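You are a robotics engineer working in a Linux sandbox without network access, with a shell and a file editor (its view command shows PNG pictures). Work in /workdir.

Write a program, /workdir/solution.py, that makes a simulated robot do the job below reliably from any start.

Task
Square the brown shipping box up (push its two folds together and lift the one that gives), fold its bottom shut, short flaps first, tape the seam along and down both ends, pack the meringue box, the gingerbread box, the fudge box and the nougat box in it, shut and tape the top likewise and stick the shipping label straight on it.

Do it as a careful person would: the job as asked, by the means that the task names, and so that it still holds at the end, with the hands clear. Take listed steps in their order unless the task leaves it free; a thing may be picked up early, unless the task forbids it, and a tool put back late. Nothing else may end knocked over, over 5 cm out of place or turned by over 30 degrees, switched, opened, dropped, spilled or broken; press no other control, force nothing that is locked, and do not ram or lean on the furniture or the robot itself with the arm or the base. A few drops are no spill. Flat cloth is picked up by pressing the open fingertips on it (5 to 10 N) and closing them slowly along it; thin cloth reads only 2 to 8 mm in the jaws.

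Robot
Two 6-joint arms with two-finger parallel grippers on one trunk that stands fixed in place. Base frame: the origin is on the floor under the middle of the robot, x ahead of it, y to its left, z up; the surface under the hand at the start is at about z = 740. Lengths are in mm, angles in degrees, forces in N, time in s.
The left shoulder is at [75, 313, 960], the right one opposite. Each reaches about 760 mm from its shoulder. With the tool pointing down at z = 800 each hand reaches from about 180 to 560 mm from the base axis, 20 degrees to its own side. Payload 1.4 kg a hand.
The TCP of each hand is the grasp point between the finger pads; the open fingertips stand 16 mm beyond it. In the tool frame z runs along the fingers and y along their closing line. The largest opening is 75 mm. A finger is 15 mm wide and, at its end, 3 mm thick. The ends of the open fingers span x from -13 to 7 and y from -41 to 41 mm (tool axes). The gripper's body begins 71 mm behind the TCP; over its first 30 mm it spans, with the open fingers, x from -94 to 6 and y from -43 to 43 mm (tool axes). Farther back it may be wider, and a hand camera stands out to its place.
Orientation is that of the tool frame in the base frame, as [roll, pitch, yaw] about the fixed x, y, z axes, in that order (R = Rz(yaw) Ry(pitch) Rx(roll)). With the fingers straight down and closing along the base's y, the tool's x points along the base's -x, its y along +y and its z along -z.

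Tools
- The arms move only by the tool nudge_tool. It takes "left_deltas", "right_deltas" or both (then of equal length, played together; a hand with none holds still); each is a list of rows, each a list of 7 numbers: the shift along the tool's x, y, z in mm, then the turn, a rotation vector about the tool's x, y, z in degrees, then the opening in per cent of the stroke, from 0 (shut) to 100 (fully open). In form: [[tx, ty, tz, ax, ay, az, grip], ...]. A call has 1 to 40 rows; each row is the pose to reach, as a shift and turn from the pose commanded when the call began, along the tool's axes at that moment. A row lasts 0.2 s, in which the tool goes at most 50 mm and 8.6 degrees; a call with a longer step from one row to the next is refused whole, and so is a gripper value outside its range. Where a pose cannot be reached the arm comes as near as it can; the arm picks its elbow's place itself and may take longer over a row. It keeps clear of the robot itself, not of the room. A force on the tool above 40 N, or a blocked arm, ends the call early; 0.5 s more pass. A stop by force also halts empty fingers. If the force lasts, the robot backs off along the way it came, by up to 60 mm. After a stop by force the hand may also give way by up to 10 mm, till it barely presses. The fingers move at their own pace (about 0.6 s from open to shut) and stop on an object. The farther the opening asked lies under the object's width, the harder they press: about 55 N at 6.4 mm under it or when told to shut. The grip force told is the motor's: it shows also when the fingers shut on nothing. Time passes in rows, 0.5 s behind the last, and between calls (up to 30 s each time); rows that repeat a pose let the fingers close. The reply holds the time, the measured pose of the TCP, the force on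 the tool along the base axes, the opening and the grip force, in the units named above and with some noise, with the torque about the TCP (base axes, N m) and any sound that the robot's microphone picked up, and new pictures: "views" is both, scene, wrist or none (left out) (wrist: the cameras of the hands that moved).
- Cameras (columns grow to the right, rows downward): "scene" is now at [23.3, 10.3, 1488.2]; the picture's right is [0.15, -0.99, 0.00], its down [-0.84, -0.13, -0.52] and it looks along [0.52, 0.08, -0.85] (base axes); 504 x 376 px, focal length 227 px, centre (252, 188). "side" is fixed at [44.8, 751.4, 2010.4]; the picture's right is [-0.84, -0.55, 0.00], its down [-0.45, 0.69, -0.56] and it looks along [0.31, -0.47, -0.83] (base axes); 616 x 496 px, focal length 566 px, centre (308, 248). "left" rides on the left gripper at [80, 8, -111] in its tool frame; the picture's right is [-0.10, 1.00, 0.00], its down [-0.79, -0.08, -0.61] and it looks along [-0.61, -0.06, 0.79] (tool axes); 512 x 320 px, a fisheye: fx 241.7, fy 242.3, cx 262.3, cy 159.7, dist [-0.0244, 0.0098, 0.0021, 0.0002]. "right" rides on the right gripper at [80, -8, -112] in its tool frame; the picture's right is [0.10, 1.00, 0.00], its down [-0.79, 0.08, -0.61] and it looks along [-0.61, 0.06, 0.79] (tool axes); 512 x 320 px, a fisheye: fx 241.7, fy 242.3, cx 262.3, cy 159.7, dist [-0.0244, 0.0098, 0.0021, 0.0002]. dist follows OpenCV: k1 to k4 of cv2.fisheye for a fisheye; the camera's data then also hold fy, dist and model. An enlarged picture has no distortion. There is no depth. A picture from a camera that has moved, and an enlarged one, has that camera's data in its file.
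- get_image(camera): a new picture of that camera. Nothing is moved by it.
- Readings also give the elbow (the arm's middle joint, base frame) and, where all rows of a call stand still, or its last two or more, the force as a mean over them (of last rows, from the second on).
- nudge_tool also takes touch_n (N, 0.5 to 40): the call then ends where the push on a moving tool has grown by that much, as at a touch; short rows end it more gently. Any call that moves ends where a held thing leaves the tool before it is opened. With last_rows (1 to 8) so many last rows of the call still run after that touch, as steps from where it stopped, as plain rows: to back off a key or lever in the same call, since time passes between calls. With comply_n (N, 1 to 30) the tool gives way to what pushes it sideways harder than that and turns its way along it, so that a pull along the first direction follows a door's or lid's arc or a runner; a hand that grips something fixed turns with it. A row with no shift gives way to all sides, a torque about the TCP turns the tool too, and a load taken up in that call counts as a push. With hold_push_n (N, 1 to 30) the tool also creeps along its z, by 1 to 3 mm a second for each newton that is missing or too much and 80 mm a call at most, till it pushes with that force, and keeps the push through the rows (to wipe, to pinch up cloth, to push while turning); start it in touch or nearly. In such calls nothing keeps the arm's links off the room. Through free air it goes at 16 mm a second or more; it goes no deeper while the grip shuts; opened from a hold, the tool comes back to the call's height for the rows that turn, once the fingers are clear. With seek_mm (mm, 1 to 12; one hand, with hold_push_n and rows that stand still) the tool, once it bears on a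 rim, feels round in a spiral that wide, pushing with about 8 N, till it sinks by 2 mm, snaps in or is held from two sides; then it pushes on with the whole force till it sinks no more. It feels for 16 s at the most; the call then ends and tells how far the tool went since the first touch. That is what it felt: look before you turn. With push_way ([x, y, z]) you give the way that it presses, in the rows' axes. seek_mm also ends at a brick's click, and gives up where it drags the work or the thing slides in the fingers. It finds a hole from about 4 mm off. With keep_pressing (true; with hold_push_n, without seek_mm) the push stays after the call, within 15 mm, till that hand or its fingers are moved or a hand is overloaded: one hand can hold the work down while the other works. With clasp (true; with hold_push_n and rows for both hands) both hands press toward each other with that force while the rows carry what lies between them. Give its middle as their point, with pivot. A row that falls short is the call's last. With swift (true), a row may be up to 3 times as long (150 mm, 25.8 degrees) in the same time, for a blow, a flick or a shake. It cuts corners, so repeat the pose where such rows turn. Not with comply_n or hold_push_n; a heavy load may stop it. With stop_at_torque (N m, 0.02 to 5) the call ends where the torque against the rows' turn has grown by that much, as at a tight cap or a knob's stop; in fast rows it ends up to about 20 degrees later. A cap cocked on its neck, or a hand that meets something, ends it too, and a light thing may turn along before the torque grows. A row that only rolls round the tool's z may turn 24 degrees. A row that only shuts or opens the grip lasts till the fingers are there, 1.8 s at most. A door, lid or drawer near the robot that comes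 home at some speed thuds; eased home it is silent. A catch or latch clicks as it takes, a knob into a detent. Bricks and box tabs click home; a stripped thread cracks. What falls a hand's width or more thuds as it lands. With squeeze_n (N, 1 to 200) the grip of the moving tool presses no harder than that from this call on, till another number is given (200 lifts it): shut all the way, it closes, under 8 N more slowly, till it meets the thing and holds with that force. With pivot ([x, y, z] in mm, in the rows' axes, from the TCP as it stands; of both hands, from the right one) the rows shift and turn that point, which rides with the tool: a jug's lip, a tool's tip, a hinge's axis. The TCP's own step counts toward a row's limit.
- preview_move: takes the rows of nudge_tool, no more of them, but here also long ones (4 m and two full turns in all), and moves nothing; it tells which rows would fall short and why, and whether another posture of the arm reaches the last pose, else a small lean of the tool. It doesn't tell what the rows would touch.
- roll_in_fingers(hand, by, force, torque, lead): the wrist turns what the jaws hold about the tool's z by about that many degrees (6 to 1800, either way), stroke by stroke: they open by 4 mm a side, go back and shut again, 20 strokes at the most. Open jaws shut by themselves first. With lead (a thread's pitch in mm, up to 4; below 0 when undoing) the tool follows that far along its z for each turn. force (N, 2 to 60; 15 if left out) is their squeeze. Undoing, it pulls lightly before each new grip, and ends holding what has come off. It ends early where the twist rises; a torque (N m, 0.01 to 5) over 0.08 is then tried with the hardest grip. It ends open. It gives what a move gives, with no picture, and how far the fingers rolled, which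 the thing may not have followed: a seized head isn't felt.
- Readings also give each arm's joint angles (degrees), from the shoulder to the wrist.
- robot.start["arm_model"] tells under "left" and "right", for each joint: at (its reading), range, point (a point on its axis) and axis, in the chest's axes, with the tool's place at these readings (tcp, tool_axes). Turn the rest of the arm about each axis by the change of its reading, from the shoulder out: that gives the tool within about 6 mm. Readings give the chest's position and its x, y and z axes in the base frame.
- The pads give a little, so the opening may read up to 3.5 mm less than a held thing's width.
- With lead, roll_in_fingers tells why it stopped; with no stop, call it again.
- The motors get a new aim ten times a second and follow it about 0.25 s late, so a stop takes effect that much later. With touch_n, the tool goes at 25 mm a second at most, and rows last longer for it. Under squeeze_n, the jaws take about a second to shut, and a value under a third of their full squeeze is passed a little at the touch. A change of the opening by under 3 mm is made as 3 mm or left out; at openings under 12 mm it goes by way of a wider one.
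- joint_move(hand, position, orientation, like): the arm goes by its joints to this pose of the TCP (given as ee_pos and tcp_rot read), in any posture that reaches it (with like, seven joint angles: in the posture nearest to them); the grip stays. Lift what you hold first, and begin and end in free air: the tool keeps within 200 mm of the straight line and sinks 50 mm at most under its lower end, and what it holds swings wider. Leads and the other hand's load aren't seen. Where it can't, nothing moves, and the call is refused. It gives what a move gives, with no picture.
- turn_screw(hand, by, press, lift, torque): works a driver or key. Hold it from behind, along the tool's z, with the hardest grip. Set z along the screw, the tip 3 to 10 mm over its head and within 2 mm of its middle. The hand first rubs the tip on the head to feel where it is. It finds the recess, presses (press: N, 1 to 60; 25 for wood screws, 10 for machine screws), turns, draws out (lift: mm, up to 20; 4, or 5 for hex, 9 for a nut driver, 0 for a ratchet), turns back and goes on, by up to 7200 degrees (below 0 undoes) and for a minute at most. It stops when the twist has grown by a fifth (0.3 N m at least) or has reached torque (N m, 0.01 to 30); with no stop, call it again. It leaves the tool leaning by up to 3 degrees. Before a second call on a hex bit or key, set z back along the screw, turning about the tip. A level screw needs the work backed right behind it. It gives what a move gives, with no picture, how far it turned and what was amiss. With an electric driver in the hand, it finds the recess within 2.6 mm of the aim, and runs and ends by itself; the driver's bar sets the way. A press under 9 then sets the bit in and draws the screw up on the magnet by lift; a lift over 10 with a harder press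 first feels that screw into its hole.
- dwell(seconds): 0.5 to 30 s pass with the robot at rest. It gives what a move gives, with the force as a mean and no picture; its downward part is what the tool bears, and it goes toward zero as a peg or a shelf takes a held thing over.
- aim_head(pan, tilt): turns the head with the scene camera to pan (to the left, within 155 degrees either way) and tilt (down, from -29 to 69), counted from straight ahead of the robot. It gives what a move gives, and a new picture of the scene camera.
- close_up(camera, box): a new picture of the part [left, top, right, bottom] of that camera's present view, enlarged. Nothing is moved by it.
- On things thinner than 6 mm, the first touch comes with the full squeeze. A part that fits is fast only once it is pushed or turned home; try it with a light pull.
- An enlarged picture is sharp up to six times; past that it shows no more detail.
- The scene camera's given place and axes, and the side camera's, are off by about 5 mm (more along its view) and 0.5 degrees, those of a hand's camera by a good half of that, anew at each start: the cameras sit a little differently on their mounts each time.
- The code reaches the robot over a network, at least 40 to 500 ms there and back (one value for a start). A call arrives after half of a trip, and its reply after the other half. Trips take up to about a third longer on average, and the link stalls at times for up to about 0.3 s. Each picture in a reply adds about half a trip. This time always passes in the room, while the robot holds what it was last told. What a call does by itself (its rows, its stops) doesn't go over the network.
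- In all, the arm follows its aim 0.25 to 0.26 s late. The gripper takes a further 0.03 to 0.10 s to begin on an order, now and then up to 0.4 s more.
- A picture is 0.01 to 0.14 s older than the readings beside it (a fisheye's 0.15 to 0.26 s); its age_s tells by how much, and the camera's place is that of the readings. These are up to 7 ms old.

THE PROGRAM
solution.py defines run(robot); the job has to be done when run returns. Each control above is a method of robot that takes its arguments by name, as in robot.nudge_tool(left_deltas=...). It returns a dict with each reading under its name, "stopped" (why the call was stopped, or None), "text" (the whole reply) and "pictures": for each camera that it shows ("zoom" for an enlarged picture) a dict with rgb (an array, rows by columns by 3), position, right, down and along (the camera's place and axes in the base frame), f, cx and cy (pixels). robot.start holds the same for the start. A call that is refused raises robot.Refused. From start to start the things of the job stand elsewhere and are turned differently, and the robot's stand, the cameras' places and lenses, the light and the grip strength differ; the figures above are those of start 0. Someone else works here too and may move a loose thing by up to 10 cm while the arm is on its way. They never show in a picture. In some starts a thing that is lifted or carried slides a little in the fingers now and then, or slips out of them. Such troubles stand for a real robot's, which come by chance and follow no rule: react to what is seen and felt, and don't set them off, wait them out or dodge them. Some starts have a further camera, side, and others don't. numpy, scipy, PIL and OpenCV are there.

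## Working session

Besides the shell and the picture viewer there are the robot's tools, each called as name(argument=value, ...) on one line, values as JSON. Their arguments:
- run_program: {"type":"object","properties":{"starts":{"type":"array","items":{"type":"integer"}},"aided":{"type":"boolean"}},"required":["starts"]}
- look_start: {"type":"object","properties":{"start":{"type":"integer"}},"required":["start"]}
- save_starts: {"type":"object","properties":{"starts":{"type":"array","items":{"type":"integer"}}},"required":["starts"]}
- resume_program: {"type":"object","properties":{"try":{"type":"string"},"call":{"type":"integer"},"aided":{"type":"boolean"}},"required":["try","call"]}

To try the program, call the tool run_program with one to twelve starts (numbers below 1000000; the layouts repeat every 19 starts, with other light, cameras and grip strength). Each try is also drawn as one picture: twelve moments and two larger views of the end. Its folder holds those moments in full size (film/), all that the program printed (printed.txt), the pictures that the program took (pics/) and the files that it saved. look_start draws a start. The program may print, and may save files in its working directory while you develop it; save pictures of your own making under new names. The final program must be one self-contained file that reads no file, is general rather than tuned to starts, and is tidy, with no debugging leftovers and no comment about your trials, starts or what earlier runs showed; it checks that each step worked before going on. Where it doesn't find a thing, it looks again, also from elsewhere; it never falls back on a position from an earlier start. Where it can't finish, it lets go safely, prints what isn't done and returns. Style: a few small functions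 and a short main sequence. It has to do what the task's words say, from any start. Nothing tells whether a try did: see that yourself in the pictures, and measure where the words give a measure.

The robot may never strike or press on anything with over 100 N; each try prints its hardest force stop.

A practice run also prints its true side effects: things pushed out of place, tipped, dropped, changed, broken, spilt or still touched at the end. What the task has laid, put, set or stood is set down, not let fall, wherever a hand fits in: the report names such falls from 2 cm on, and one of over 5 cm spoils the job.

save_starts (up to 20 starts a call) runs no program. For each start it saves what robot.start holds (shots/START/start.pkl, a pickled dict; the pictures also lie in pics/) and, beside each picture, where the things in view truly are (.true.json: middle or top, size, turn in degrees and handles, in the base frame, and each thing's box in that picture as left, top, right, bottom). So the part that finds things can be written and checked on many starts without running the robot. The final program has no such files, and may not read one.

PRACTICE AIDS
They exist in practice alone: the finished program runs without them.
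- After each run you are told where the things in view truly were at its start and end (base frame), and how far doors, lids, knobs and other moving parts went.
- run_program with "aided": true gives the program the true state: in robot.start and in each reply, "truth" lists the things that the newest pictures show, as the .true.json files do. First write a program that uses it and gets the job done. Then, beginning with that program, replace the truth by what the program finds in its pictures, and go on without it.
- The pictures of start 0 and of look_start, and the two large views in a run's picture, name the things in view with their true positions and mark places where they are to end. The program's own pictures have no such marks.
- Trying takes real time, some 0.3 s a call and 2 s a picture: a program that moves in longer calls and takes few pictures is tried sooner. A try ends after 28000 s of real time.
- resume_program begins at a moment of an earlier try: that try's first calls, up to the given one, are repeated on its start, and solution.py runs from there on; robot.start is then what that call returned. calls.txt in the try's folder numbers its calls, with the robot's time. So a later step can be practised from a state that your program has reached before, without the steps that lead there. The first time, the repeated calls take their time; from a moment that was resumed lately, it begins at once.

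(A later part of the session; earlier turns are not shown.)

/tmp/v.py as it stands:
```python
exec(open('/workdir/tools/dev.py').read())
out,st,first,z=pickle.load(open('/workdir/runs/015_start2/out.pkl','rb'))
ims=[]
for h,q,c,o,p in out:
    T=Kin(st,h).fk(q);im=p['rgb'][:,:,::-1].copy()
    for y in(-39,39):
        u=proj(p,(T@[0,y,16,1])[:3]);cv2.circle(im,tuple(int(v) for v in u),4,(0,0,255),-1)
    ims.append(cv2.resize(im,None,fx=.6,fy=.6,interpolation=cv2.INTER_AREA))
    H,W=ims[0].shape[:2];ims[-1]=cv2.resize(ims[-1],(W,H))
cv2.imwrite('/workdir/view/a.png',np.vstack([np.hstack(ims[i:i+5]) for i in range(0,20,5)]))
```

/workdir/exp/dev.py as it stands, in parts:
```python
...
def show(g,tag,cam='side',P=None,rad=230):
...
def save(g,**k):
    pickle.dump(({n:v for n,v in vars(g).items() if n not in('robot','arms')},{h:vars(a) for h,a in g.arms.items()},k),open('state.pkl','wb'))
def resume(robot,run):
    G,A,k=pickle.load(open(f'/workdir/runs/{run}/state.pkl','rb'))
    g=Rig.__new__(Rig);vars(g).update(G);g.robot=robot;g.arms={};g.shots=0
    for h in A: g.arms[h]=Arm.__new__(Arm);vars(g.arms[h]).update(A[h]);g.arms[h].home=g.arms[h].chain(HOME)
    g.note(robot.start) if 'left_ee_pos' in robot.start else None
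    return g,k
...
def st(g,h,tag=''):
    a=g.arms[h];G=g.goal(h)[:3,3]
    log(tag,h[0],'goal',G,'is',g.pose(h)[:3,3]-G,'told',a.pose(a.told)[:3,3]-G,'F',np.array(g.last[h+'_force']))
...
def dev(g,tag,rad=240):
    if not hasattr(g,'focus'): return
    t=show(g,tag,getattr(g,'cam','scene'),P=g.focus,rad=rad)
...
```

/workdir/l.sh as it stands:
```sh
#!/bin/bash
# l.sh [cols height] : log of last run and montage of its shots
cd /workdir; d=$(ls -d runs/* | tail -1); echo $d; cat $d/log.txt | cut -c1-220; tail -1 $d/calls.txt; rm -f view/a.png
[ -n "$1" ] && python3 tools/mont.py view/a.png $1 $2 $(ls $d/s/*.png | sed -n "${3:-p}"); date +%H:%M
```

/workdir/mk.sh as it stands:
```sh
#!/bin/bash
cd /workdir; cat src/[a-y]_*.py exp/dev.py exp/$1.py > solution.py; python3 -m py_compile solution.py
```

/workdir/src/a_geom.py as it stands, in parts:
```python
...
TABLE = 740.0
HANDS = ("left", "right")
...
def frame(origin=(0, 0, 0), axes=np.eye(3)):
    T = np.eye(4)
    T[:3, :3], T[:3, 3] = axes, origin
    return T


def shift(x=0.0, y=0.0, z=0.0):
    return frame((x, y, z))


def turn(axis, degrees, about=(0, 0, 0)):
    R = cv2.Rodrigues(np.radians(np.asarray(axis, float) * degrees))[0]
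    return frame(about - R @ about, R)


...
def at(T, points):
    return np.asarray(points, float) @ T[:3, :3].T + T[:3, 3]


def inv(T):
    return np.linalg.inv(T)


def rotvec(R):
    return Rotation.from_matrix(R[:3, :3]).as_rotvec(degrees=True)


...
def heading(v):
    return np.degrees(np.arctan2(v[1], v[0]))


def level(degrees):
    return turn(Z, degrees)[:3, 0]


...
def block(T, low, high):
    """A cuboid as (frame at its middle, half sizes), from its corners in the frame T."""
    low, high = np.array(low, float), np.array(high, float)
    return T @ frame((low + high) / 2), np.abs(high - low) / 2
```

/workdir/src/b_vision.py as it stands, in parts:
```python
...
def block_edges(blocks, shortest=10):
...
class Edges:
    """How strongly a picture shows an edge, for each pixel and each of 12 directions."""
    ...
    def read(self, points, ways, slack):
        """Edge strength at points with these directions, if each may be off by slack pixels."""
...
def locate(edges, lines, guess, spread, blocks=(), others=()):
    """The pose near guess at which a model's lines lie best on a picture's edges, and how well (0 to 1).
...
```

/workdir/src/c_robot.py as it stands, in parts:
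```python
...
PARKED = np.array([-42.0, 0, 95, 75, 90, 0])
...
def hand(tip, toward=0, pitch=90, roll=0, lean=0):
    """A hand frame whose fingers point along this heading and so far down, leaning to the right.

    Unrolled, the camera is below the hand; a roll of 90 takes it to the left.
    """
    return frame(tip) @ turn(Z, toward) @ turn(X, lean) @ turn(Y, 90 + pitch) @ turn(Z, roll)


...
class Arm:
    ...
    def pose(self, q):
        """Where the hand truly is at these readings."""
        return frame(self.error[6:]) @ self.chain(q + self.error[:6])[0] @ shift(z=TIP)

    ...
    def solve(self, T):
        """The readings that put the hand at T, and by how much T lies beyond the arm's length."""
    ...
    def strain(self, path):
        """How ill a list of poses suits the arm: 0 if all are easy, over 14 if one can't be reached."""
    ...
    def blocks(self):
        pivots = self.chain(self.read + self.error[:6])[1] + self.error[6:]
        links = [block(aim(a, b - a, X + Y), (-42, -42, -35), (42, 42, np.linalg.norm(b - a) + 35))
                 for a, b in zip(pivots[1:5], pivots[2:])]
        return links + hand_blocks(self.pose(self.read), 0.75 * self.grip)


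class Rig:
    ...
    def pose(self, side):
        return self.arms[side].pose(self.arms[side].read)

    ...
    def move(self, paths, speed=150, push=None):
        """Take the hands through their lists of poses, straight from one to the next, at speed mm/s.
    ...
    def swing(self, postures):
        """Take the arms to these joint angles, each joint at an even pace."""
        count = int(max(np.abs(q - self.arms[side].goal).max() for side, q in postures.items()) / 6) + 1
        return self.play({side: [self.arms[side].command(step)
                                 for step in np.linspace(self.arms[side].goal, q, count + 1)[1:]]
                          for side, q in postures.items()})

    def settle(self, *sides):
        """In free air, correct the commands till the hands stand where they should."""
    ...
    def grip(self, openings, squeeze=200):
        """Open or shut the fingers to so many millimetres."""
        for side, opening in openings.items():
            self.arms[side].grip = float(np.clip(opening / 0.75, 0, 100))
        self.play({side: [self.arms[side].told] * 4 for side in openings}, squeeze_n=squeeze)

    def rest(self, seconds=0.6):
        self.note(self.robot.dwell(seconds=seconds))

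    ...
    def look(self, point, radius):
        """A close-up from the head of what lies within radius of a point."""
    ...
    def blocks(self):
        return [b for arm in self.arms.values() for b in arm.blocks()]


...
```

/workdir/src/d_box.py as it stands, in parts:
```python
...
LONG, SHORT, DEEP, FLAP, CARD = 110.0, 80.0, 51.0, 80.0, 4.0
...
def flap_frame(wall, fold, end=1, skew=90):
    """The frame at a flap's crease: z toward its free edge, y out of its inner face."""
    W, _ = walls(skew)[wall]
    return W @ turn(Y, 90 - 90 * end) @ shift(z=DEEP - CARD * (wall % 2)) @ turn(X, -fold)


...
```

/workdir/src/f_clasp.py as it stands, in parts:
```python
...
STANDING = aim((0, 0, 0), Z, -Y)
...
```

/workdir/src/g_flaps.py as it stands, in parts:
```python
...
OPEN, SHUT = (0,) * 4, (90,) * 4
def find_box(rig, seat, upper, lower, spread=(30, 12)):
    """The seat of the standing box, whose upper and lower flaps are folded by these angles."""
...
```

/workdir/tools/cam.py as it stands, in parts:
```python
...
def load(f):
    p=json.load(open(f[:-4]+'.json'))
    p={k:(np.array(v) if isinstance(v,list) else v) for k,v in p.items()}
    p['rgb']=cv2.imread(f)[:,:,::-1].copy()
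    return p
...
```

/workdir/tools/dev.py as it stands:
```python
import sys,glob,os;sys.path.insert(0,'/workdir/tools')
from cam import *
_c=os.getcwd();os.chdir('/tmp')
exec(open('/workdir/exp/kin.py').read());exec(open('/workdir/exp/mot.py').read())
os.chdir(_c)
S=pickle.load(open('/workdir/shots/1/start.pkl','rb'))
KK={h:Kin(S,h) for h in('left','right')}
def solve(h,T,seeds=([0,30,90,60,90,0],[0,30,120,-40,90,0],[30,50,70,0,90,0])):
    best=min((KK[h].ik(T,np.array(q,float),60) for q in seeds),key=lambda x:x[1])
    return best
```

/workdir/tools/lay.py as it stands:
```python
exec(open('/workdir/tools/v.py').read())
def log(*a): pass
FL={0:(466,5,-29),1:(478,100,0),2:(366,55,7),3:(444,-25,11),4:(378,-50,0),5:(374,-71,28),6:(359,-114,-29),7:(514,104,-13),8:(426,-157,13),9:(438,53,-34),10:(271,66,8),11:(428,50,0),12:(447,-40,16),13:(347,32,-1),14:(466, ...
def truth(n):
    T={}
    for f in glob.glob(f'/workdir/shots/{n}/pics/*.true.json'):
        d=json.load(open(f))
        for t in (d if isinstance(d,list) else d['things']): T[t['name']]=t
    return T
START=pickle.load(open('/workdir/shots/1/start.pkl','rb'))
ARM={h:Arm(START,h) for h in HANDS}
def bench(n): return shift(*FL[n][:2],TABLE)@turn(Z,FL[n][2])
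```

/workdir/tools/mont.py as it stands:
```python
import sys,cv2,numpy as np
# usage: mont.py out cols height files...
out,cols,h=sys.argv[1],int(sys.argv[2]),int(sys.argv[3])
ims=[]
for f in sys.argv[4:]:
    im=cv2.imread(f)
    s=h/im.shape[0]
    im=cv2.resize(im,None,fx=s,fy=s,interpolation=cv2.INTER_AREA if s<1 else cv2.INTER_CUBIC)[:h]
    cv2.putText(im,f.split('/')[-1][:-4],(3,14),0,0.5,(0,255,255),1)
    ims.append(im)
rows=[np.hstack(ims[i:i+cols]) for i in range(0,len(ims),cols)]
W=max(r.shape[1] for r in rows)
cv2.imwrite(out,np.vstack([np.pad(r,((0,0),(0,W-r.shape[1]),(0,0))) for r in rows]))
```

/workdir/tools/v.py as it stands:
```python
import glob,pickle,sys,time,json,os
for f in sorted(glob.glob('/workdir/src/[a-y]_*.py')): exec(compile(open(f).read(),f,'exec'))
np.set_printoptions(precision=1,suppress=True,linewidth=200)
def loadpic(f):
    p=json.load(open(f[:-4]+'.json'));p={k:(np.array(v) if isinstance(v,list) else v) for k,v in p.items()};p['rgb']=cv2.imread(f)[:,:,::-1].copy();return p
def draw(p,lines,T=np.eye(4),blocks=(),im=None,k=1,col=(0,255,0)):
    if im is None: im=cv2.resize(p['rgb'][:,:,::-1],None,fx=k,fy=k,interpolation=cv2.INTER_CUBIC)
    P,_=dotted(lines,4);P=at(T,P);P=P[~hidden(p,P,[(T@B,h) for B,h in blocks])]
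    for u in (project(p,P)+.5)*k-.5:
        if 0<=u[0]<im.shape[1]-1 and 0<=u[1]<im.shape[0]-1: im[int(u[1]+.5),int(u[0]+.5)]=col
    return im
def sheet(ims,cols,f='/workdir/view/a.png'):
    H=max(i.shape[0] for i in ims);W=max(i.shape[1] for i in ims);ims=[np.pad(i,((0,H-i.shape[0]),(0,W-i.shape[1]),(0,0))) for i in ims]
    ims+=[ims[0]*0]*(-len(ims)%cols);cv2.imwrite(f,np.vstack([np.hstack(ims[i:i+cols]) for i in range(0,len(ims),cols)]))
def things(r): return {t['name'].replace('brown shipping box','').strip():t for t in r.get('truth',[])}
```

```bash
cd /workdir
cat > exp/e25.py <<'E'
def bend(rig, seat, wall, let_go=None):
    way = 1 if wall == 0 else -1
    def pinch(angle, back=0):
        return seat @ STANDING @ flap_frame(wall, angle) @ hand((-way*(LONG - CARD - 30), -CARD / 2, 52), 90 - 90 * way, 20) @ shift(z=-back)
    log('strain',rig.arms['left'].strain([pinch(a) for a in (0,40,78)]))
    rig.grip({"left": 36})
    rig.move({"left": [pinch(0, 90), pinch(0, 45)]})
    rig.settle("left");dev(rig,'by')
    rig.move({"left": pinch(0)}, speed=50)
    rig.settle("left")
    rig.grip({"left": 0});dev(rig,'pinch')
    for a in (0,15,30,50,65,78):
        rig.move({"left": pinch(a)}, speed=60, push={"left": -6 * Z})
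        st(rig,'left');dev(rig,'f%d'%a)
    if let_go: let_go()
    rig.rest(12);dev(rig,'held')
    rig.move({"left": [pinch(60), pinch(47)]}, speed=60, push={"left": np.zeros(3)})
    rig.grip({"left": 30});dev(rig,'open')
    rig.move({"left": pinch(47, 90)}, speed=80)
def run(robot):
    g,k=resume(robot,'048_start1');g.focus=np.array([465,0,930.]);g.cam='scene'
    seat=k['seat']
    g.grip({'right':75})
    H=seat@hand((-28,0,DEEP-10),0,62)
    g.move({'right':[shift(z=110)@H,shift(z=45)@H]});g.settle('right')
    g.move({'right':H},speed=40,push={'right':-1.5*Z});dev(g,'hold')
    def off():
        g.move({'right':[shift(z=60)@H,shift(z=100)@H@shift(z=-30)]},push={'right':np.zeros(3)});g.swing({'right':PARKED})
    bend(g,seat,2,off)
    bend(g,seat,0)
    g.swing({h:PARKED for h in HANDS});dev(g,'end')
    seat=find_box(g,seat,(47,88,47,88),OPEN);save(g,seat=seat)
E
./mk.sh e25; python3 - <<'E'
exec(open('/workdir/tools/lay.py').read())
seat=shift(466,3,871)@turn(Z,19)
for wall in (0,2):
    way = 1 if wall == 0 else -1
    for a in (0,78):
        T=seat @ STANDING @ flap_frame(wall, a) @ hand((-way*(LONG - CARD - 30), -CARD / 2, 52), 90 - 90 * way, 20)
        print(wall,a,T[:3,3],T[:3,2],T[:3,0],ARM['left'].solve(T))
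E
```

```text
0 0 [363.7  48.2 974. ] [ 0.3 -0.9 -0.3] [-0.1  0.3 -0.9] (array([ 22.4,  -8.6, 137.6, -10.2,  45.1, -21.2]), 0)
0 78 [413.3  65.2 934.8] [-0.  -1.  -0.1] [-1.   0.  -0.2] (array([  7.7,  34. , 117.2, -31.3,   8.2,  49.1]), 0)
2 0 [518.8 101.6 974. ] [ 0.3 -0.9 -0.3] [-0.1  0.3 -0.9] (array([  7.1,  21.2, 101.3,   7.1,  32.4, -34.9]), 0)
2 78 [469.2  84.5 934.8] [ 0.6 -0.8 -0.1] [ 0.8  0.6 -0.2] (array([ 21. ,  23.9, 151.2, -80.4,  59.7, -81.1]), 0)
```

resume_program(try="048_start1", call=214, aided=true)

```text
start 1: the program ran to its end; ended at 554 s after 75 calls; force stops 0; side effects: none; picture: runs/052_start1/film.png
truly, at the start (base frame, mm): meringue box middle [409.0, 337.0, 761.0], turned -169.0 degrees; brown shipping box inside top [433.0, 180.0, 823.0], turned -90.0 degrees; gingerbread box middle [401.0, 509.0, 757.0], turned -46.0 degrees; fudge box middle [491.0, -370.0, 755.0], turned 93.0 degrees; nougat box middle [379.0, -408.0, 754.0], turned 130.0 degrees; shipping label middle [583.0, 400.0, 815.0], turned -90.0 degrees; short toadstool stem middle [448.0, -570.0, 777.0], turned -90.0 degrees; tall toadstool stem middle [498.0, -620.0, 788.0], turned -90.0 degrees; chocolate fir middle [548.0, -570.0, 795.0], turned -90.0 degrees; red tape gun middle [486.0, -204.0, 769.0], turned -2.0 degrees; short toadstool stem middle [448.0, -670.0, 777.0], turned -90.0 degrees; chocolate fir middle [548.0, -620.0, 795.0], turned -90.0 degrees; cake pillar middle [598.0, -570.0, 801.0], turned -90.0 degrees; drying block middle [523.0, -645.0, 754.0], turned -90.0 degrees; chocolate fir middle [548.0, -670.0, 795.0], turned -90.0 degrees; cake pillar middle [598.0, -620.0, 801.0], turned -90.0 degrees
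truly, at the end (base frame, mm): brown shipping box middle [404.0, -23.0, 871.0], turned -70.0 degrees; meringue box middle [409.0, 338.0, 761.0], turned -168.0 degrees; brown shipping box inside top [481.0, 4.0, 916.0], turned -70.0 degrees; gingerbread box middle [401.0, 509.0, 757.0], turned -46.0 degrees; fudge box middle [491.0, -370.0, 755.0], turned 93.0 degrees; nougat box middle [379.0, -408.0, 754.0], turned 130.0 degrees; shipping label middle [583.0, 400.0, 815.0], turned -90.0 degrees; short toadstool stem middle [448.0, -570.0, 777.0], turned -90.0 degrees; short toadstool stem middle [448.0, -670.0, 777.0], turned -90.0 degrees; tall toadstool stem middle [498.0, -620.0, 788.0], turned -90.0 degrees; chocolate fir middle [548.0, -570.0, 795.0], turned -90.0 degrees; chocolate fir middle [548.0, -620.0, 795.0], turned -90.0 degrees; drying block middle [523.0, -645.0, 754.0], turned -90.0 degrees; chocolate fir middle [548.0, -670.0, 795.0], turned -90.0 degrees; cake pillar middle [598.0, -570.0, 801.0], turned -90.0 degrees; cake pillar middle [598.0, -620.0, 801.0], turned -90.0 degrees
truly, parts that move: brown shipping box front bottom flap turns from 90 (shut) to 0 (open) degrees: 0.5 at the start, -0.5 to 77.2 on the way, 44.7 at the end; brown shipping box left bottom flap turns from 90 (shut) to 0 (open) degrees: 80.8 at the start, 80.8 to 89 on the way, 87.4 at the end; brown shipping box right bottom flap turns from 90 (shut) to 0 (open) degrees: 80.9 at the start, 80.9 to 89.1 on the way, 87.4 at the end; brown shipping box back bottom flap turns from 90 (shut) to 0 (open) degrees: 0.4 at the start, 0.1 to 78.8 on the way, 43.9 at the end; brown shipping box left wall turns from 90 (shut) to 0 (open) degrees: 89.9 at the start, 89.1 to 90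 on the way, 89.2 at the end; brown shipping box right wall turns from 90 (shut) to 0 (open) degrees: 89.9 at the start, 89.1 to 90 on the way, 89.2 at the end; brown shipping box back wall turns from 90 (shut) to 0 (open) degrees: 90.1 at the start, 90 to 90.9 on the way, 90.8 at the end; brown shipping box front top flap turns from 90 (shut) to 0 (open) degrees: 0.9 at the start, -0.7 to 0.9 on the way, 0.4 at the end
```

```bash
cd /workdir && ./l.sh 6 230
```

```text
runs/052_start1
hold | bw=90 lbf=88 lw=90 rbf=89 rw=90 | in [478.0, 6.0, 916.0] -70.0 | box [401.0, -21.0, 871.0] 90 | tips [252.  471.8 999.1] [437.6  -9.4 921. ]
strain 6.461824463480241
by | bw=90 lbf=88 lw=90 rbf=89 rw=90 | in [478.0, 6.0, 916.0] -70.0 | box [401.0, -21.0, 871.0] 90 | tips [504.6 141.4 988.7] [439.1  -8.5 921.1]
pinch | bw=90 lbf=88 lw=90 rbf=88 rw=90 | in [479.0, 6.0, 916.0] -71.0 | box [402.0, -21.0, 871.0] 90 | tips [518.  100.6 973.8] [439.5  -8.2 921.6]
 l goal [518.9 101.8 974. ] is [-0.6 -0.8 -1.5] told [-20.3   2.9 -49.1] F [-1.6  0.8  8.1]
f0 | bw=90 lbf=88 lw=90 rbf=88 rw=90 | in [479.0, 6.0, 916.0] -71.0 | box [402.0, -21.0, 871.0] 90 | tips [518.3 101.  972.5] [439.8  -7.9 921.8]
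 l goal [506.1  97.5 972.8] is [ 0.2  0.2 -1.5] told [-15.4   6.3 -38.4] F [7.1 1.  7.5]
f15 | bbf=14 bw=90 lbf=88 lw=90 rbf=88 rw=90 | in [479.0, 6.0, 916.0] -71.0 | box [402.0, -21.0, 871.0] 90 | tips [506.2  97.7 971.3] [440.2  -7.7 921.9]
 l goal [494.   93.3 968.1] is [-0.4 -0.  -1.6] told [-18.8   6.9 -42.6] F [4.9 1.3 6.6]
f30 | bbf=29 bw=90 lbf=88 lw=90 rbf=88 rw=90 | in [479.0, 6.0, 916.0] -71.0 | box [402.0, -21.0, 871.0] 90 | tips [493.6  93.3 966.5] [440.2  -7.7 921.9]
 l goal [480.5  88.7 957. ] is [-1.6  0.2 -3.4] told [-22.    7.9 -60.7] F [-1.5  2.6 10.3]
f50 | bbf=50 bw=90 lbf=88 lw=90 rbf=88 rw=90 | in [479.0, 6.0, 916.0] -71.0 | box [402.0, -21.0, 871.0] 90 | tips [478.9  88.9 953.6] [440.7  -7.7 921.6]
 l goal [473.1  86.2 945.8] is [-1.   0.2 -3.7] told [-20.7   7.7 -62. ] F [1.5 2.4 8.4]
f65 | bbf=65 bw=90 ftf=-1 lbf=88 lw=90 rbf=88 rw=90 | in [480.0, 7.0, 916.0] -71.0 | box [403.0, -20.0, 871.0] 90 | tips [472.2  86.4 942.2] [441.3  -7.2 921.9]
 l goal [469.2  84.9 934.8] is [-1.4  0.4 -4. ] told [-17.8   6.6 -61.3] F [2.2 1.3 7.9]
f78 | bbf=78 bw=90 lbf=89 lw=90 rbf=89 rw=90 | in [480.0, 6.0, 916.0] -71.0 | box [403.0, -20.0, 871.0] 90 | tips [467.8  85.3 930.8] [441.3  -7.2 921.9]
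held | bbf=79 btf=1 bw=90 lbf=89 lw=90 rbf=89 | in [479.0, 6.0, 916.0] -71.0 | box [402.0, -21.0, 871.0] 90 | tips [467.1  85.2 929.8] [ 248.4 -496.  1005.5]
open | bbf=46 btf=2 bw=91 lbf=86 lw=89 rbf=88 rw=89 | in [481.0, 5.0, 916.0] -71.0 | box [404.0, -22.0, 871.0] 90 | tips [483.2  86.9 957.1] [ 248.1 -495.6 1005.5]
strain 7.191646676030786
by | bbf=46 bw=91 lbf=86 lw=89 rbf=88 rw=89 | in [481.0, 5.0, 916.0] -71.0 | box [404.0, -22.0, 871.0] 90 | tips [349.9  89.3 989.3] [ 248.2 -495.5 1005.6]
pinch | bbf=46 bw=91 lbf=86 lw=89 rbf=88 rw=89 | in [480.0, 5.0, 916.0] -71.0 | box [403.0, -22.0, 872.0] 90 | tips [363.9  48.4 973.8] [ 248.  -495.2 1005.1]
 l goal [363.7  48.8 974. ] is [ 0.1  0.5 -2.5] told [-12.8   8.3 -25.2] F [ 1.3 -0.1 -0.2]
f0 | bbf=46 bw=91 lbf=86 lw=89 rbf=88 rw=89 | in [480.0, 5.0, 916.0] -71.0 | box [403.0, -22.0, 872.0] 90 | tips [363.8  49.2 971.6] [ 247.6 -495.6 1005.1]
 l goal [376.5  53.1 972.8] is [ 1.   0.2 -2.3] told [-10.1   6.9 -27.9] F [-7.   0.6  3.2]
f15 | bbf=44 bw=91 fbf=13 lbf=86 lw=89 rbf=87 rw=89 | in [481.0, 3.0, 916.0] -71.0 | box [404.0, -24.0, 871.0] 90 | tips [377.5  53.4 970.5] [ 247.6 -495.6 1005.1]
 l goal [388.5  57.3 968.1] is [ 1.1 -0.4 -2.7] told [ -5.2   5.5 -24.5] F [-6.4 -0.8  4. ]
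f30 | bbf=44 bw=91 fbf=28 lbf=86 lw=89 rbf=87 rw=89 | in [482.0, 3.0, 916.0] -71.0 | box [405.0, -24.0, 871.0] 90 | tips [389.6  56.9 965.3] [ 247.6 -495.6 1005.1]
 l goal [402.1  61.9 957. ] is [ 1.  -1.3 -2.5] told [  3.2   3.3 -21.3] F [-6.9 -0.1  5.4]
f50 | bbf=44 bw=90 fbf=48 lbf=87 lw=90 rbf=87 rw=90 | in [482.0, 2.0, 916.0] -70.0 | box [405.0, -25.0, 872.0] 90 | tips [403.1  60.6 954.5] [ 247.3 -495.3 1005.1]
 l goal [409.4  64.4 945.8] is [ 1.4 -1.7 -2.5] told [  5.7   1.7 -20.4] F [-8.7 -0.2  5.4]
f65 | bbf=44 btf=1 bw=90 fbf=63 lbf=88 lw=90 rbf=88 | in [483.0, 2.0, 916.0] -70.0 | box [406.0, -25.0, 871.0] 90 | tips [410.8  62.7 943.3] [ 247.3 -495.3 1005.1]
 l goal [413.3  65.7 934.8] is [ 0.8 -1.6 -2.9] told [ -3.3   1.5 -23.9] F [1.5 1.4 6.9]
f78 | bbf=44 bw=90 fbf=77 lbf=89 lw=90 rbf=89 | in [482.0, 2.0, 916.0] -70.0 | box [405.0, -25.0, 871.0] 90 | tips [414.1  64.2 931.9] [ 247.2 -495.3 1005.1]
held | bbf=44 bw=90 fbf=77 lbf=89 lw=90 rbf=89 | in [482.0, 2.0, 916.0] -70.0 | box [405.0, -25.0, 872.0] 90 | tips [414.1  64.7 931.7] [ 247.8 -495.4 1005.1]
open | bbf=44 bw=91 fbf=45 lbf=87 lw=89 rbf=87 rw=89 | in [481.0, 4.0, 916.0] -70.0 | box [404.0, -23.0, 871.0] 90 | tips [400.   61.2 955.4] [ 247.4 -495.1 1005.1]
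end |  | in [481.0, 4.0, 916.0] -70.0 | box [404.0, -23.0, 871.0] 90 | tips [ 257.2  472.4 1000.8] [ 247.4 -495.1 1005.1]
box 90 [468.8   0.4 871. ] 18.4 0.53
box 86 [469.9  -3.3 871. ] 19.3 0.48
box 94 [468.    4.8 871. ] 18.9 0.43
289 553.8 s close_up
09:46
```

View /workdir/view/a.png

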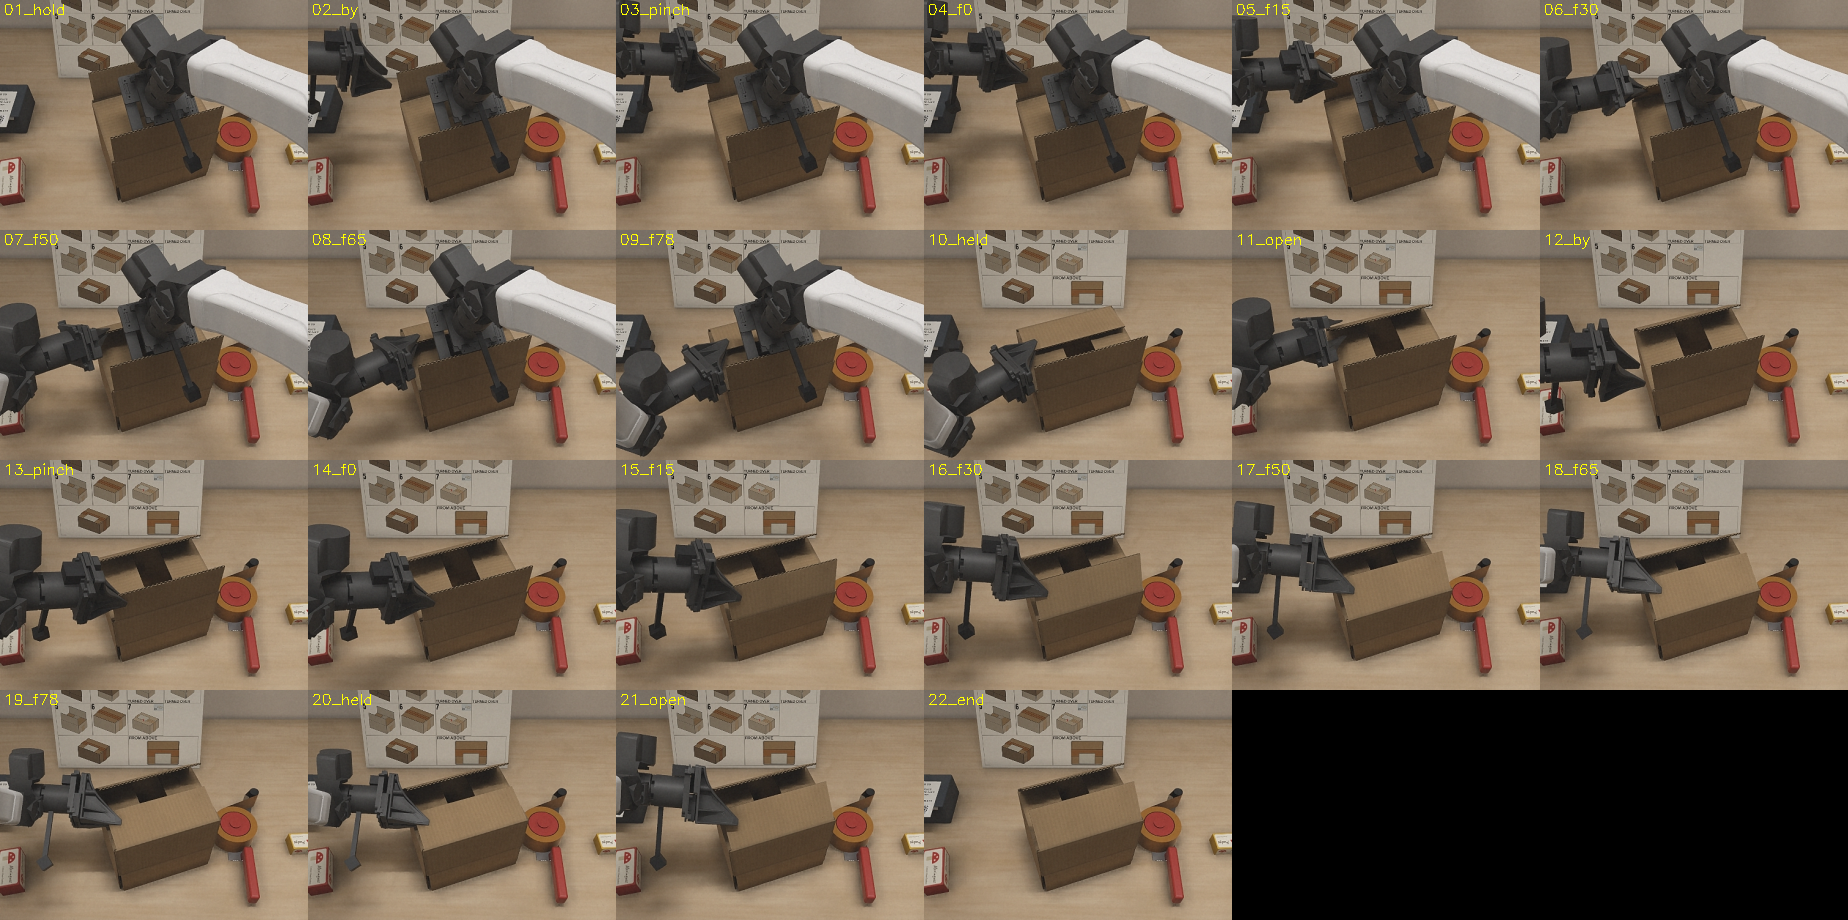

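```bash
cd /workdir
cat > exp/e26.py <<'E'
def gunlog(g,tag,rad=200):
    t=show(g,tag,'scene',P=g.focus,rad=rad);u=t.get('red tape gun')
    if u: return shift(*(np.array(u['handles'][0])-(13,3,0)))@turn(Z,u['yaw'])
def run(robot):
    g,k=resume(robot,'052_start1');g.focus=np.array([440,-220,780.]);g.cam='scene';g.watch='red tape gun'
    G=gunlog(g,'start')
    A=hand((38,0,-10),0,72)
    g.grip({'right':50})
    g.move({'right':[shift(z=150)@G@A,shift(z=45)@G@A]});g.settle('right');gunlog(g,'over')
    g.move({'right':G@A},speed=50);g.settle('right');g.grip({'right':0});gunlog(g,'grip');st(g,'right')
    g.move({'right':shift(z=30)@G@A},speed=40,push={'right':3*Z});g.rest(1);gunlog(g,'lift');st(g,'right')
    g.move({'right':shift(z=60)@G@A},speed=40);g.rest(5);gunlog(g,'lift');st(g,'right')
    g.move({'right':shift(z=50)@G@A},speed=40);g.rest(5);gunlog(g,'lift');st(g,'right')
    P=shift(300,-190,769)@turn(Z,-46)@shift(-45)
    g.move({'right':[shift(-40,-10,55)@G@A,shift(z=55)@P@A]},speed=60);gunlog(g,'carried');st(g,'right')
    g.move({'right':shift(z=-2)@P@A},speed=30,push={'right':np.zeros(3)});g.rest(1);gunlog(g,'down');st(g,'right')
    g.grip({'right':50});g.move({'right':shift(z=90)@P@A});P=gunlog(g,'free')
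    B=hand((45,0,-10),0,85,180)
    log(g.arms['right'].solve(P@B),g.arms['right'].solve(shift(z=90)@P@B))
    g.swing({'right':g.arms['right'].solve(shift(z=110)@P@B)[0]})
    g.move({'right':shift(z=45)@P@B});g.settle('right');gunlog(g,'over')
    g.move({'right':P@B},speed=50);g.settle('right');g.grip({'right':0});gunlog(g,'grip')
    g.move({'right':shift(z=50)@P@B},speed=40,push={'right':3*Z});g.rest(1);gunlog(g,'lift');st(g,'right')
    save(g,seat=k['seat'],B=B,P=P,home=G)
E
./mk.sh e26
```

```text
(no output)
```

resume_program(try="052_start1", call=289, aided=true)

```text
start 1: the program crashed; ended at 557 s after 2 calls; force stops 0; side effects: none; picture: runs/053_start1/film.png
truly, at the start (base frame, mm): meringue box middle [409.0, 337.0, 761.0], turned -169.0 degrees; brown shipping box inside top [433.0, 180.0, 823.0], turned -90.0 degrees; gingerbread box middle [401.0, 509.0, 757.0], turned -46.0 degrees; fudge box middle [491.0, -370.0, 755.0], turned 93.0 degrees; nougat box middle [379.0, -408.0, 754.0], turned 130.0 degrees; shipping label middle [583.0, 400.0, 815.0], turned -90.0 degrees; short toadstool stem middle [448.0, -570.0, 777.0], turned -90.0 degrees; tall toadstool stem middle [498.0, -620.0, 788.0], turned -90.0 degrees; chocolate fir middle [548.0, -570.0, 795.0], turned -90.0 degrees; red tape gun middle [486.0, -204.0, 769.0], turned -2.0 degrees; short toadstool stem middle [448.0, -670.0, 777.0], turned -90.0 degrees; chocolate fir middle [548.0, -620.0, 795.0], turned -90.0 degrees; cake pillar middle [598.0, -570.0, 801.0], turned -90.0 degrees; drying block middle [523.0, -645.0, 754.0], turned -90.0 degrees; chocolate fir middle [548.0, -670.0, 795.0], turned -90.0 degrees; cake pillar middle [598.0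, -620.0, 801.0], turned -90.0 degrees
truly, at the end (base frame, mm): brown shipping box middle [404.0, -23.0, 871.0], turned -70.0 degrees; meringue box middle [409.0, 338.0, 761.0], turned -168.0 degrees; brown shipping box inside top [481.0, 4.0, 916.0], turned -70.0 degrees; gingerbread box middle [401.0, 509.0, 757.0], turned -46.0 degrees; fudge box middle [491.0, -370.0, 755.0], turned 93.0 degrees; nougat box middle [379.0, -408.0, 754.0], turned 130.0 degrees; shipping label middle [583.0, 400.0, 815.0], turned -90.0 degrees; short toadstool stem middle [448.0, -570.0, 777.0], turned -90.0 degrees; short toadstool stem middle [448.0, -670.0, 777.0], turned -90.0 degrees; tall toadstool stem middle [498.0, -620.0, 788.0], turned -90.0 degrees; chocolate fir middle [548.0, -570.0, 795.0], turned -90.0 degrees; chocolate fir middle [548.0, -620.0, 795.0], turned -90.0 degrees; drying block middle [523.0, -645.0, 754.0], turned -90.0 degrees; chocolate fir middle [548.0, -670.0, 795.0], turned -90.0 degrees; cake pillar middle [598.0, -570.0, 801.0], turned -90.0 degrees; cake pillar middle [598.0, -620.0, 801.0], turned -90.0 degrees
truly, parts that move: brown shipping box front bottom flap turns from 90 (shut) to 0 (open) degrees: 0.5 at the start, -0.5 to 77.2 on the way, 44.7 at the end; brown shipping box left bottom flap turns from 90 (shut) to 0 (open) degrees: 80.8 at the start, 80.8 to 89 on the way, 87.4 at the end; brown shipping box right bottom flap turns from 90 (shut) to 0 (open) degrees: 80.9 at the start, 80.9 to 89.1 on the way, 87.4 at the end; brown shipping box back bottom flap turns from 90 (shut) to 0 (open) degrees: 0.4 at the start, 0.1 to 78.8 on the way, 43.9 at the end; brown shipping box left wall turns from 90 (shut) to 0 (open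) degrees: 89.9 at the start, 89.1 to 90 on the way, 89.2 at the end; brown shipping box right wall turns from 90 (shut) to 0 (open) degrees: 89.9 at the start, 89.1 to 90 on the way, 89.2 at the end; brown shipping box back wall turns from 90 (shut) to 0 (open) degrees: 90.1 at the start, 90 to 90.9 on the way, 90.8 at the end; brown shipping box front top flap turns from 90 (shut) to 0 (open) degrees: 0.9 at the start, -0.7 to 0.9 on the way, 0.4 at the end
Traceback (most recent call last):
  File "solution.py", line 817, in run
    g.move({'right':[shift(z=150)@G@A,shift(z=45)@G@A]});g.settle('right');gunlog(g,'over')
                     ~~~~~~~~~~~~^~
ValueError: matmul: Input operand 1 does not have enough dimensions (has 0, gufunc core with signature (n?,k),(k,m?)->(n?,m?) requires 1)
```

```bash
cd /workdir && ./l.sh 5 280 | sed 's/| in .*| tips/tips/'
```

```text
runs/053_start1
start |  tips [ 255.9  473.1 1001.2] [ 247.4 -495.1 1005.1]
291 556.4 s nudge_tool
09:48
```

View /workdir/view/a.png

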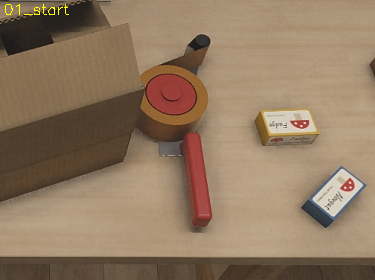

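```bash
cd /workdir && ls runs/053_start1 runs/053_start1/pics | head -20; python3 - <<'E'
import json,glob
for f in sorted(glob.glob('/workdir/runs/053_start1/pics/*true.json'))[-2:]:
    print(f,[t['name'] for t in json.load(open(f))['things']])
E
grep -l "red tape gun" runs/052_start1/pics/* | head -3
```

```text
runs/053_start1:
calls.txt
film
film.png
log.txt
pics
printed.txt
s
solution.py

runs/053_start1/pics:
339_zoom.json
339_zoom.png
340_zoom.json
340_zoom.png
```

```bash
cd /workdir && cat > src/h_gun.py <<'E'

# ---------------------------------------------------------------- the tape gun

# The gun's frame lies in the middle of its handle: x toward the roller, z up as it lies on the table.
ROLL, ROLLER, GUN_LEVEL = np.array([121.0, 24, 0]), np.array([229.0, -34, 0]), TABLE + 29


def ring(middle, radius, count=24):
    points = [middle + radius * level(angle) for angle in np.linspace(0, 360, count + 1)]
    return list(zip(points, points[1:]))


def gun_model():
    """The gun's edges, and blocks that fill it."""
    handle = block(np.eye(4), (-64, -11, -16), (64, 11, 16))
    solids = [block(frame(middle) @ turn(Z, angle), (-0.9 * radius, -0.37 * radius, -24),
                    (0.9 * radius, 0.37 * radius, 24))
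              for middle, radius in ((ROLL, 54), (ROLLER, 12)) for angle in (0, 45, 90, 135)]
    lines = ring(ROLL + 24 * Z, 54) + ring(ROLL + 24 * Z, 38) + ring(ROLL - 24 * Z, 54) + ring(ROLLER + 25 * Z, 12, 8)
    return block_edges([handle]) + lines, solids + [handle]
E
cat > /tmp/s3.py <<'E'
exec(open('/workdir/tools/v.py').read())
p=loadpic('/workdir/runs/053_start1/pics/340_zoom.png');print(p['rgb'].shape)
L,B=gun_model()
G=shift(379,-221,769)@turn(Z,-2)
t=time.time();T,f=locate(Edges(p),L,G,(30,30,0,0,0,15),B);print(T[:3,3],heading(T[:3,0]),f,time.time()-t)
a=cv2.resize(p['rgb'][:,:,::-1],None,fx=3,fy=3,interpolation=cv2.INTER_CUBIC);b=draw(p,L,T,B,k=3)
sheet([a[80:950,500:1000],b[80:950,500:1000]],2)
E
python3 /tmp/s3.py
```

```text
(376, 504, 3)
[ 390.7 -222.6  769. ] -1.860860423580897 0.7942453 0.7864131927490234
```

View /workdir/view/a.png

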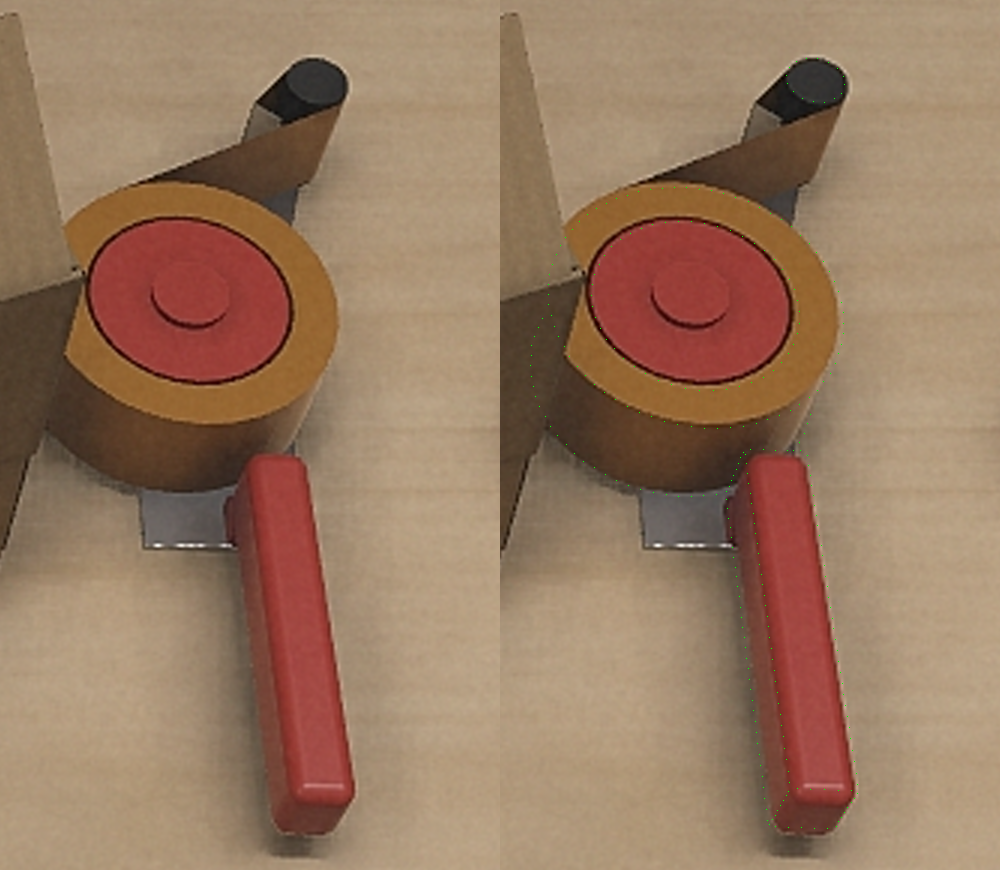

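```bash
cd /workdir && cat >> src/h_gun.py <<'E'


def find_gun(rig, guess, spread, others=()):
    lines, solids = gun_model()
    T, fit = locate(Edges(rig.look(at(guess, 85 * X), 190)), lines, guess, spread, solids, rig.blocks() + list(others))
    log("gun", T[:3, 3], round(heading(T[:3, 0]), 1), round(fit, 2), "rel", (inv(guess) @ T)[:3, 3], rotvec(inv(guess) @ T))
    return T
E
python3 - <<'E'
s=open('/workdir/exp/e26.py').read()
s=s.replace("""    if u: return shift(*(np.array(u['handles'][0])-(13,3,0)))@turn(Z,u['yaw'])\n""","")
s=s.replace("G=gunlog(g,'start')","G=find_gun(g,shift(385,-220,GUN_LEVEL),(30,30,0,0,0,15))")
s=s.replace("P=gunlog(g,'free')","g.swing({'right':PARKED});P=find_gun(g,P,(20,20,0,0,0,10));gunlog(g,'free')")
s=s.replace("gunlog(g,'lift');st(g,'right')","gunlog(g,'lift');st(g,'right');find_gun(g,g.pose('right')@inv(locals().get('B',A)),(6,6,6,6,15,5))")
open('/workdir/exp/e26.py','w').write(s)
E
./mk.sh e26
```

```text
(no output)
```

resume_program(try="052_start1", call=289, aided=true)

```text
start 1: the program ran to its end; ended at 646 s after 53 calls; force stops 0; side effects: order gun is still touched; picture: runs/054_start1/film.png
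truly, at the start (base frame, mm): meringue box middle [409.0, 337.0, 761.0], turned -169.0 degrees; brown shipping box inside top [433.0, 180.0, 823.0], turned -90.0 degrees; gingerbread box middle [401.0, 509.0, 757.0], turned -46.0 degrees; fudge box middle [491.0, -370.0, 755.0], turned 93.0 degrees; nougat box middle [379.0, -408.0, 754.0], turned 130.0 degrees; shipping label middle [583.0, 400.0, 815.0], turned -90.0 degrees; short toadstool stem middle [448.0, -570.0, 777.0], turned -90.0 degrees; tall toadstool stem middle [498.0, -620.0, 788.0], turned -90.0 degrees; chocolate fir middle [548.0, -570.0, 795.0], turned -90.0 degrees; red tape gun middle [486.0, -204.0, 769.0], turned -2.0 degrees; short toadstool stem middle [448.0, -670.0, 777.0], turned -90.0 degrees; chocolate fir middle [548.0, -620.0, 795.0], turned -90.0 degrees; cake pillar middle [598.0, -570.0, 801.0], turned -90.0 degrees; drying block middle [523.0, -645.0, 754.0], turned -90.0 degrees; chocolate fir middle [548.0, -670.0, 795.0], turned -90.0 degrees; cake pillar middle [598.0, -620.0, 801.0], turned -90.0 degrees
truly, at the end (base frame, mm): brown shipping box middle [404.0, -23.0, 871.0], turned -70.0 degrees; meringue box middle [409.0, 338.0, 761.0], turned -168.0 degrees; gingerbread box middle [401.0, 509.0, 757.0], turned -46.0 degrees; fudge box middle [491.0, -370.0, 755.0], turned 93.0 degrees; nougat box middle [379.0, -408.0, 754.0], turned 130.0 degrees; shipping label middle [583.0, 400.0, 815.0], turned -90.0 degrees; red tape gun middle [354.0, -204.0, 815.0], turned -46.0 degrees; brown shipping box front top flap middle [404.0, -23.0, 780.0], turned to 0.4 degrees (shut 90.0, open 0.0); brown shipping box right top flap middle [519.0, -101.0, 784.0], turned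 to 0.4 degrees (shut 90.0, open 0.0); brown shipping box right wall middle [519.0, -102.0, 871.0], turned to 89.2 degrees (shut 90.0, open 0.0); brown shipping box front bottom flap middle [431.0, -14.0, 951.0], turned to 44.7 degrees (shut 90.0, open 0.0); brown shipping box right bottom flap middle [506.0, -63.0, 920.0], turned to 87.4 degrees (shut 90.0, open 0.0); brown shipping box left bottom flap middle [457.0, 70.0, 920.0], turned to 87.4 degrees (shut 90.0, open 0.0); brown shipping box left top flap middle [444.0, 109.0, 784.0], turned to 0.0 degrees (shut 90.0, open 0.0); brown shipping box left wall middle [444.0, 109.0, 871.0], turned to 89.2 degrees (shut 90.0, open 0.0); brown shipping box back bottom flap middle [532.0, 21.0, 951.0], turned to 43.9 degrees (shut 90.0, open 0.0)
truly, parts that move: brown shipping box right top flap turns from 90 (shut) to 0 (open) degrees: 0.4 at the start, 0.4 to 0.4 on the way, 0.4 at the end; brown shipping box right wall turns from 90 (shut) to 0 (open) degrees: 89.2 at the start, 89.2 to 89.2 on the way, 89.2 at the end; brown shipping box right bottom flap turns from 90 (shut) to 0 (open) degrees: 87.4 at the start, 87.4 to 87.4 on the way, 87.4 at the end; brown shipping box front top flap turns from 90 (shut) to 0 (open) degrees: 0.4 at the start, 0.4 to 0.4 on the way, 0.4 at the end; brown shipping box front bottom flap turns from 90 (shut) to 0 (open) degrees: 44.7 at the start, 44.7 to 44.7 on the way, 44.7 at the end; brown shipping box back top flap turns from 90 (shut) to 0 (open) degrees: 0.6 at the start, 0.6 to 0.6 on the way, 0.6 at the end; brown shipping box back wall turns from 90 (shut) to 0 (open) degrees: 90.8 at the start, 90.8 to 90.8 on the way, 90.8 at the end; brown shipping box back bottom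 flap turns from 90 (shut) to 0 (open) degrees: 43.9 at the start, 43.9 to 43.9 on the way, 43.9 at the end
```

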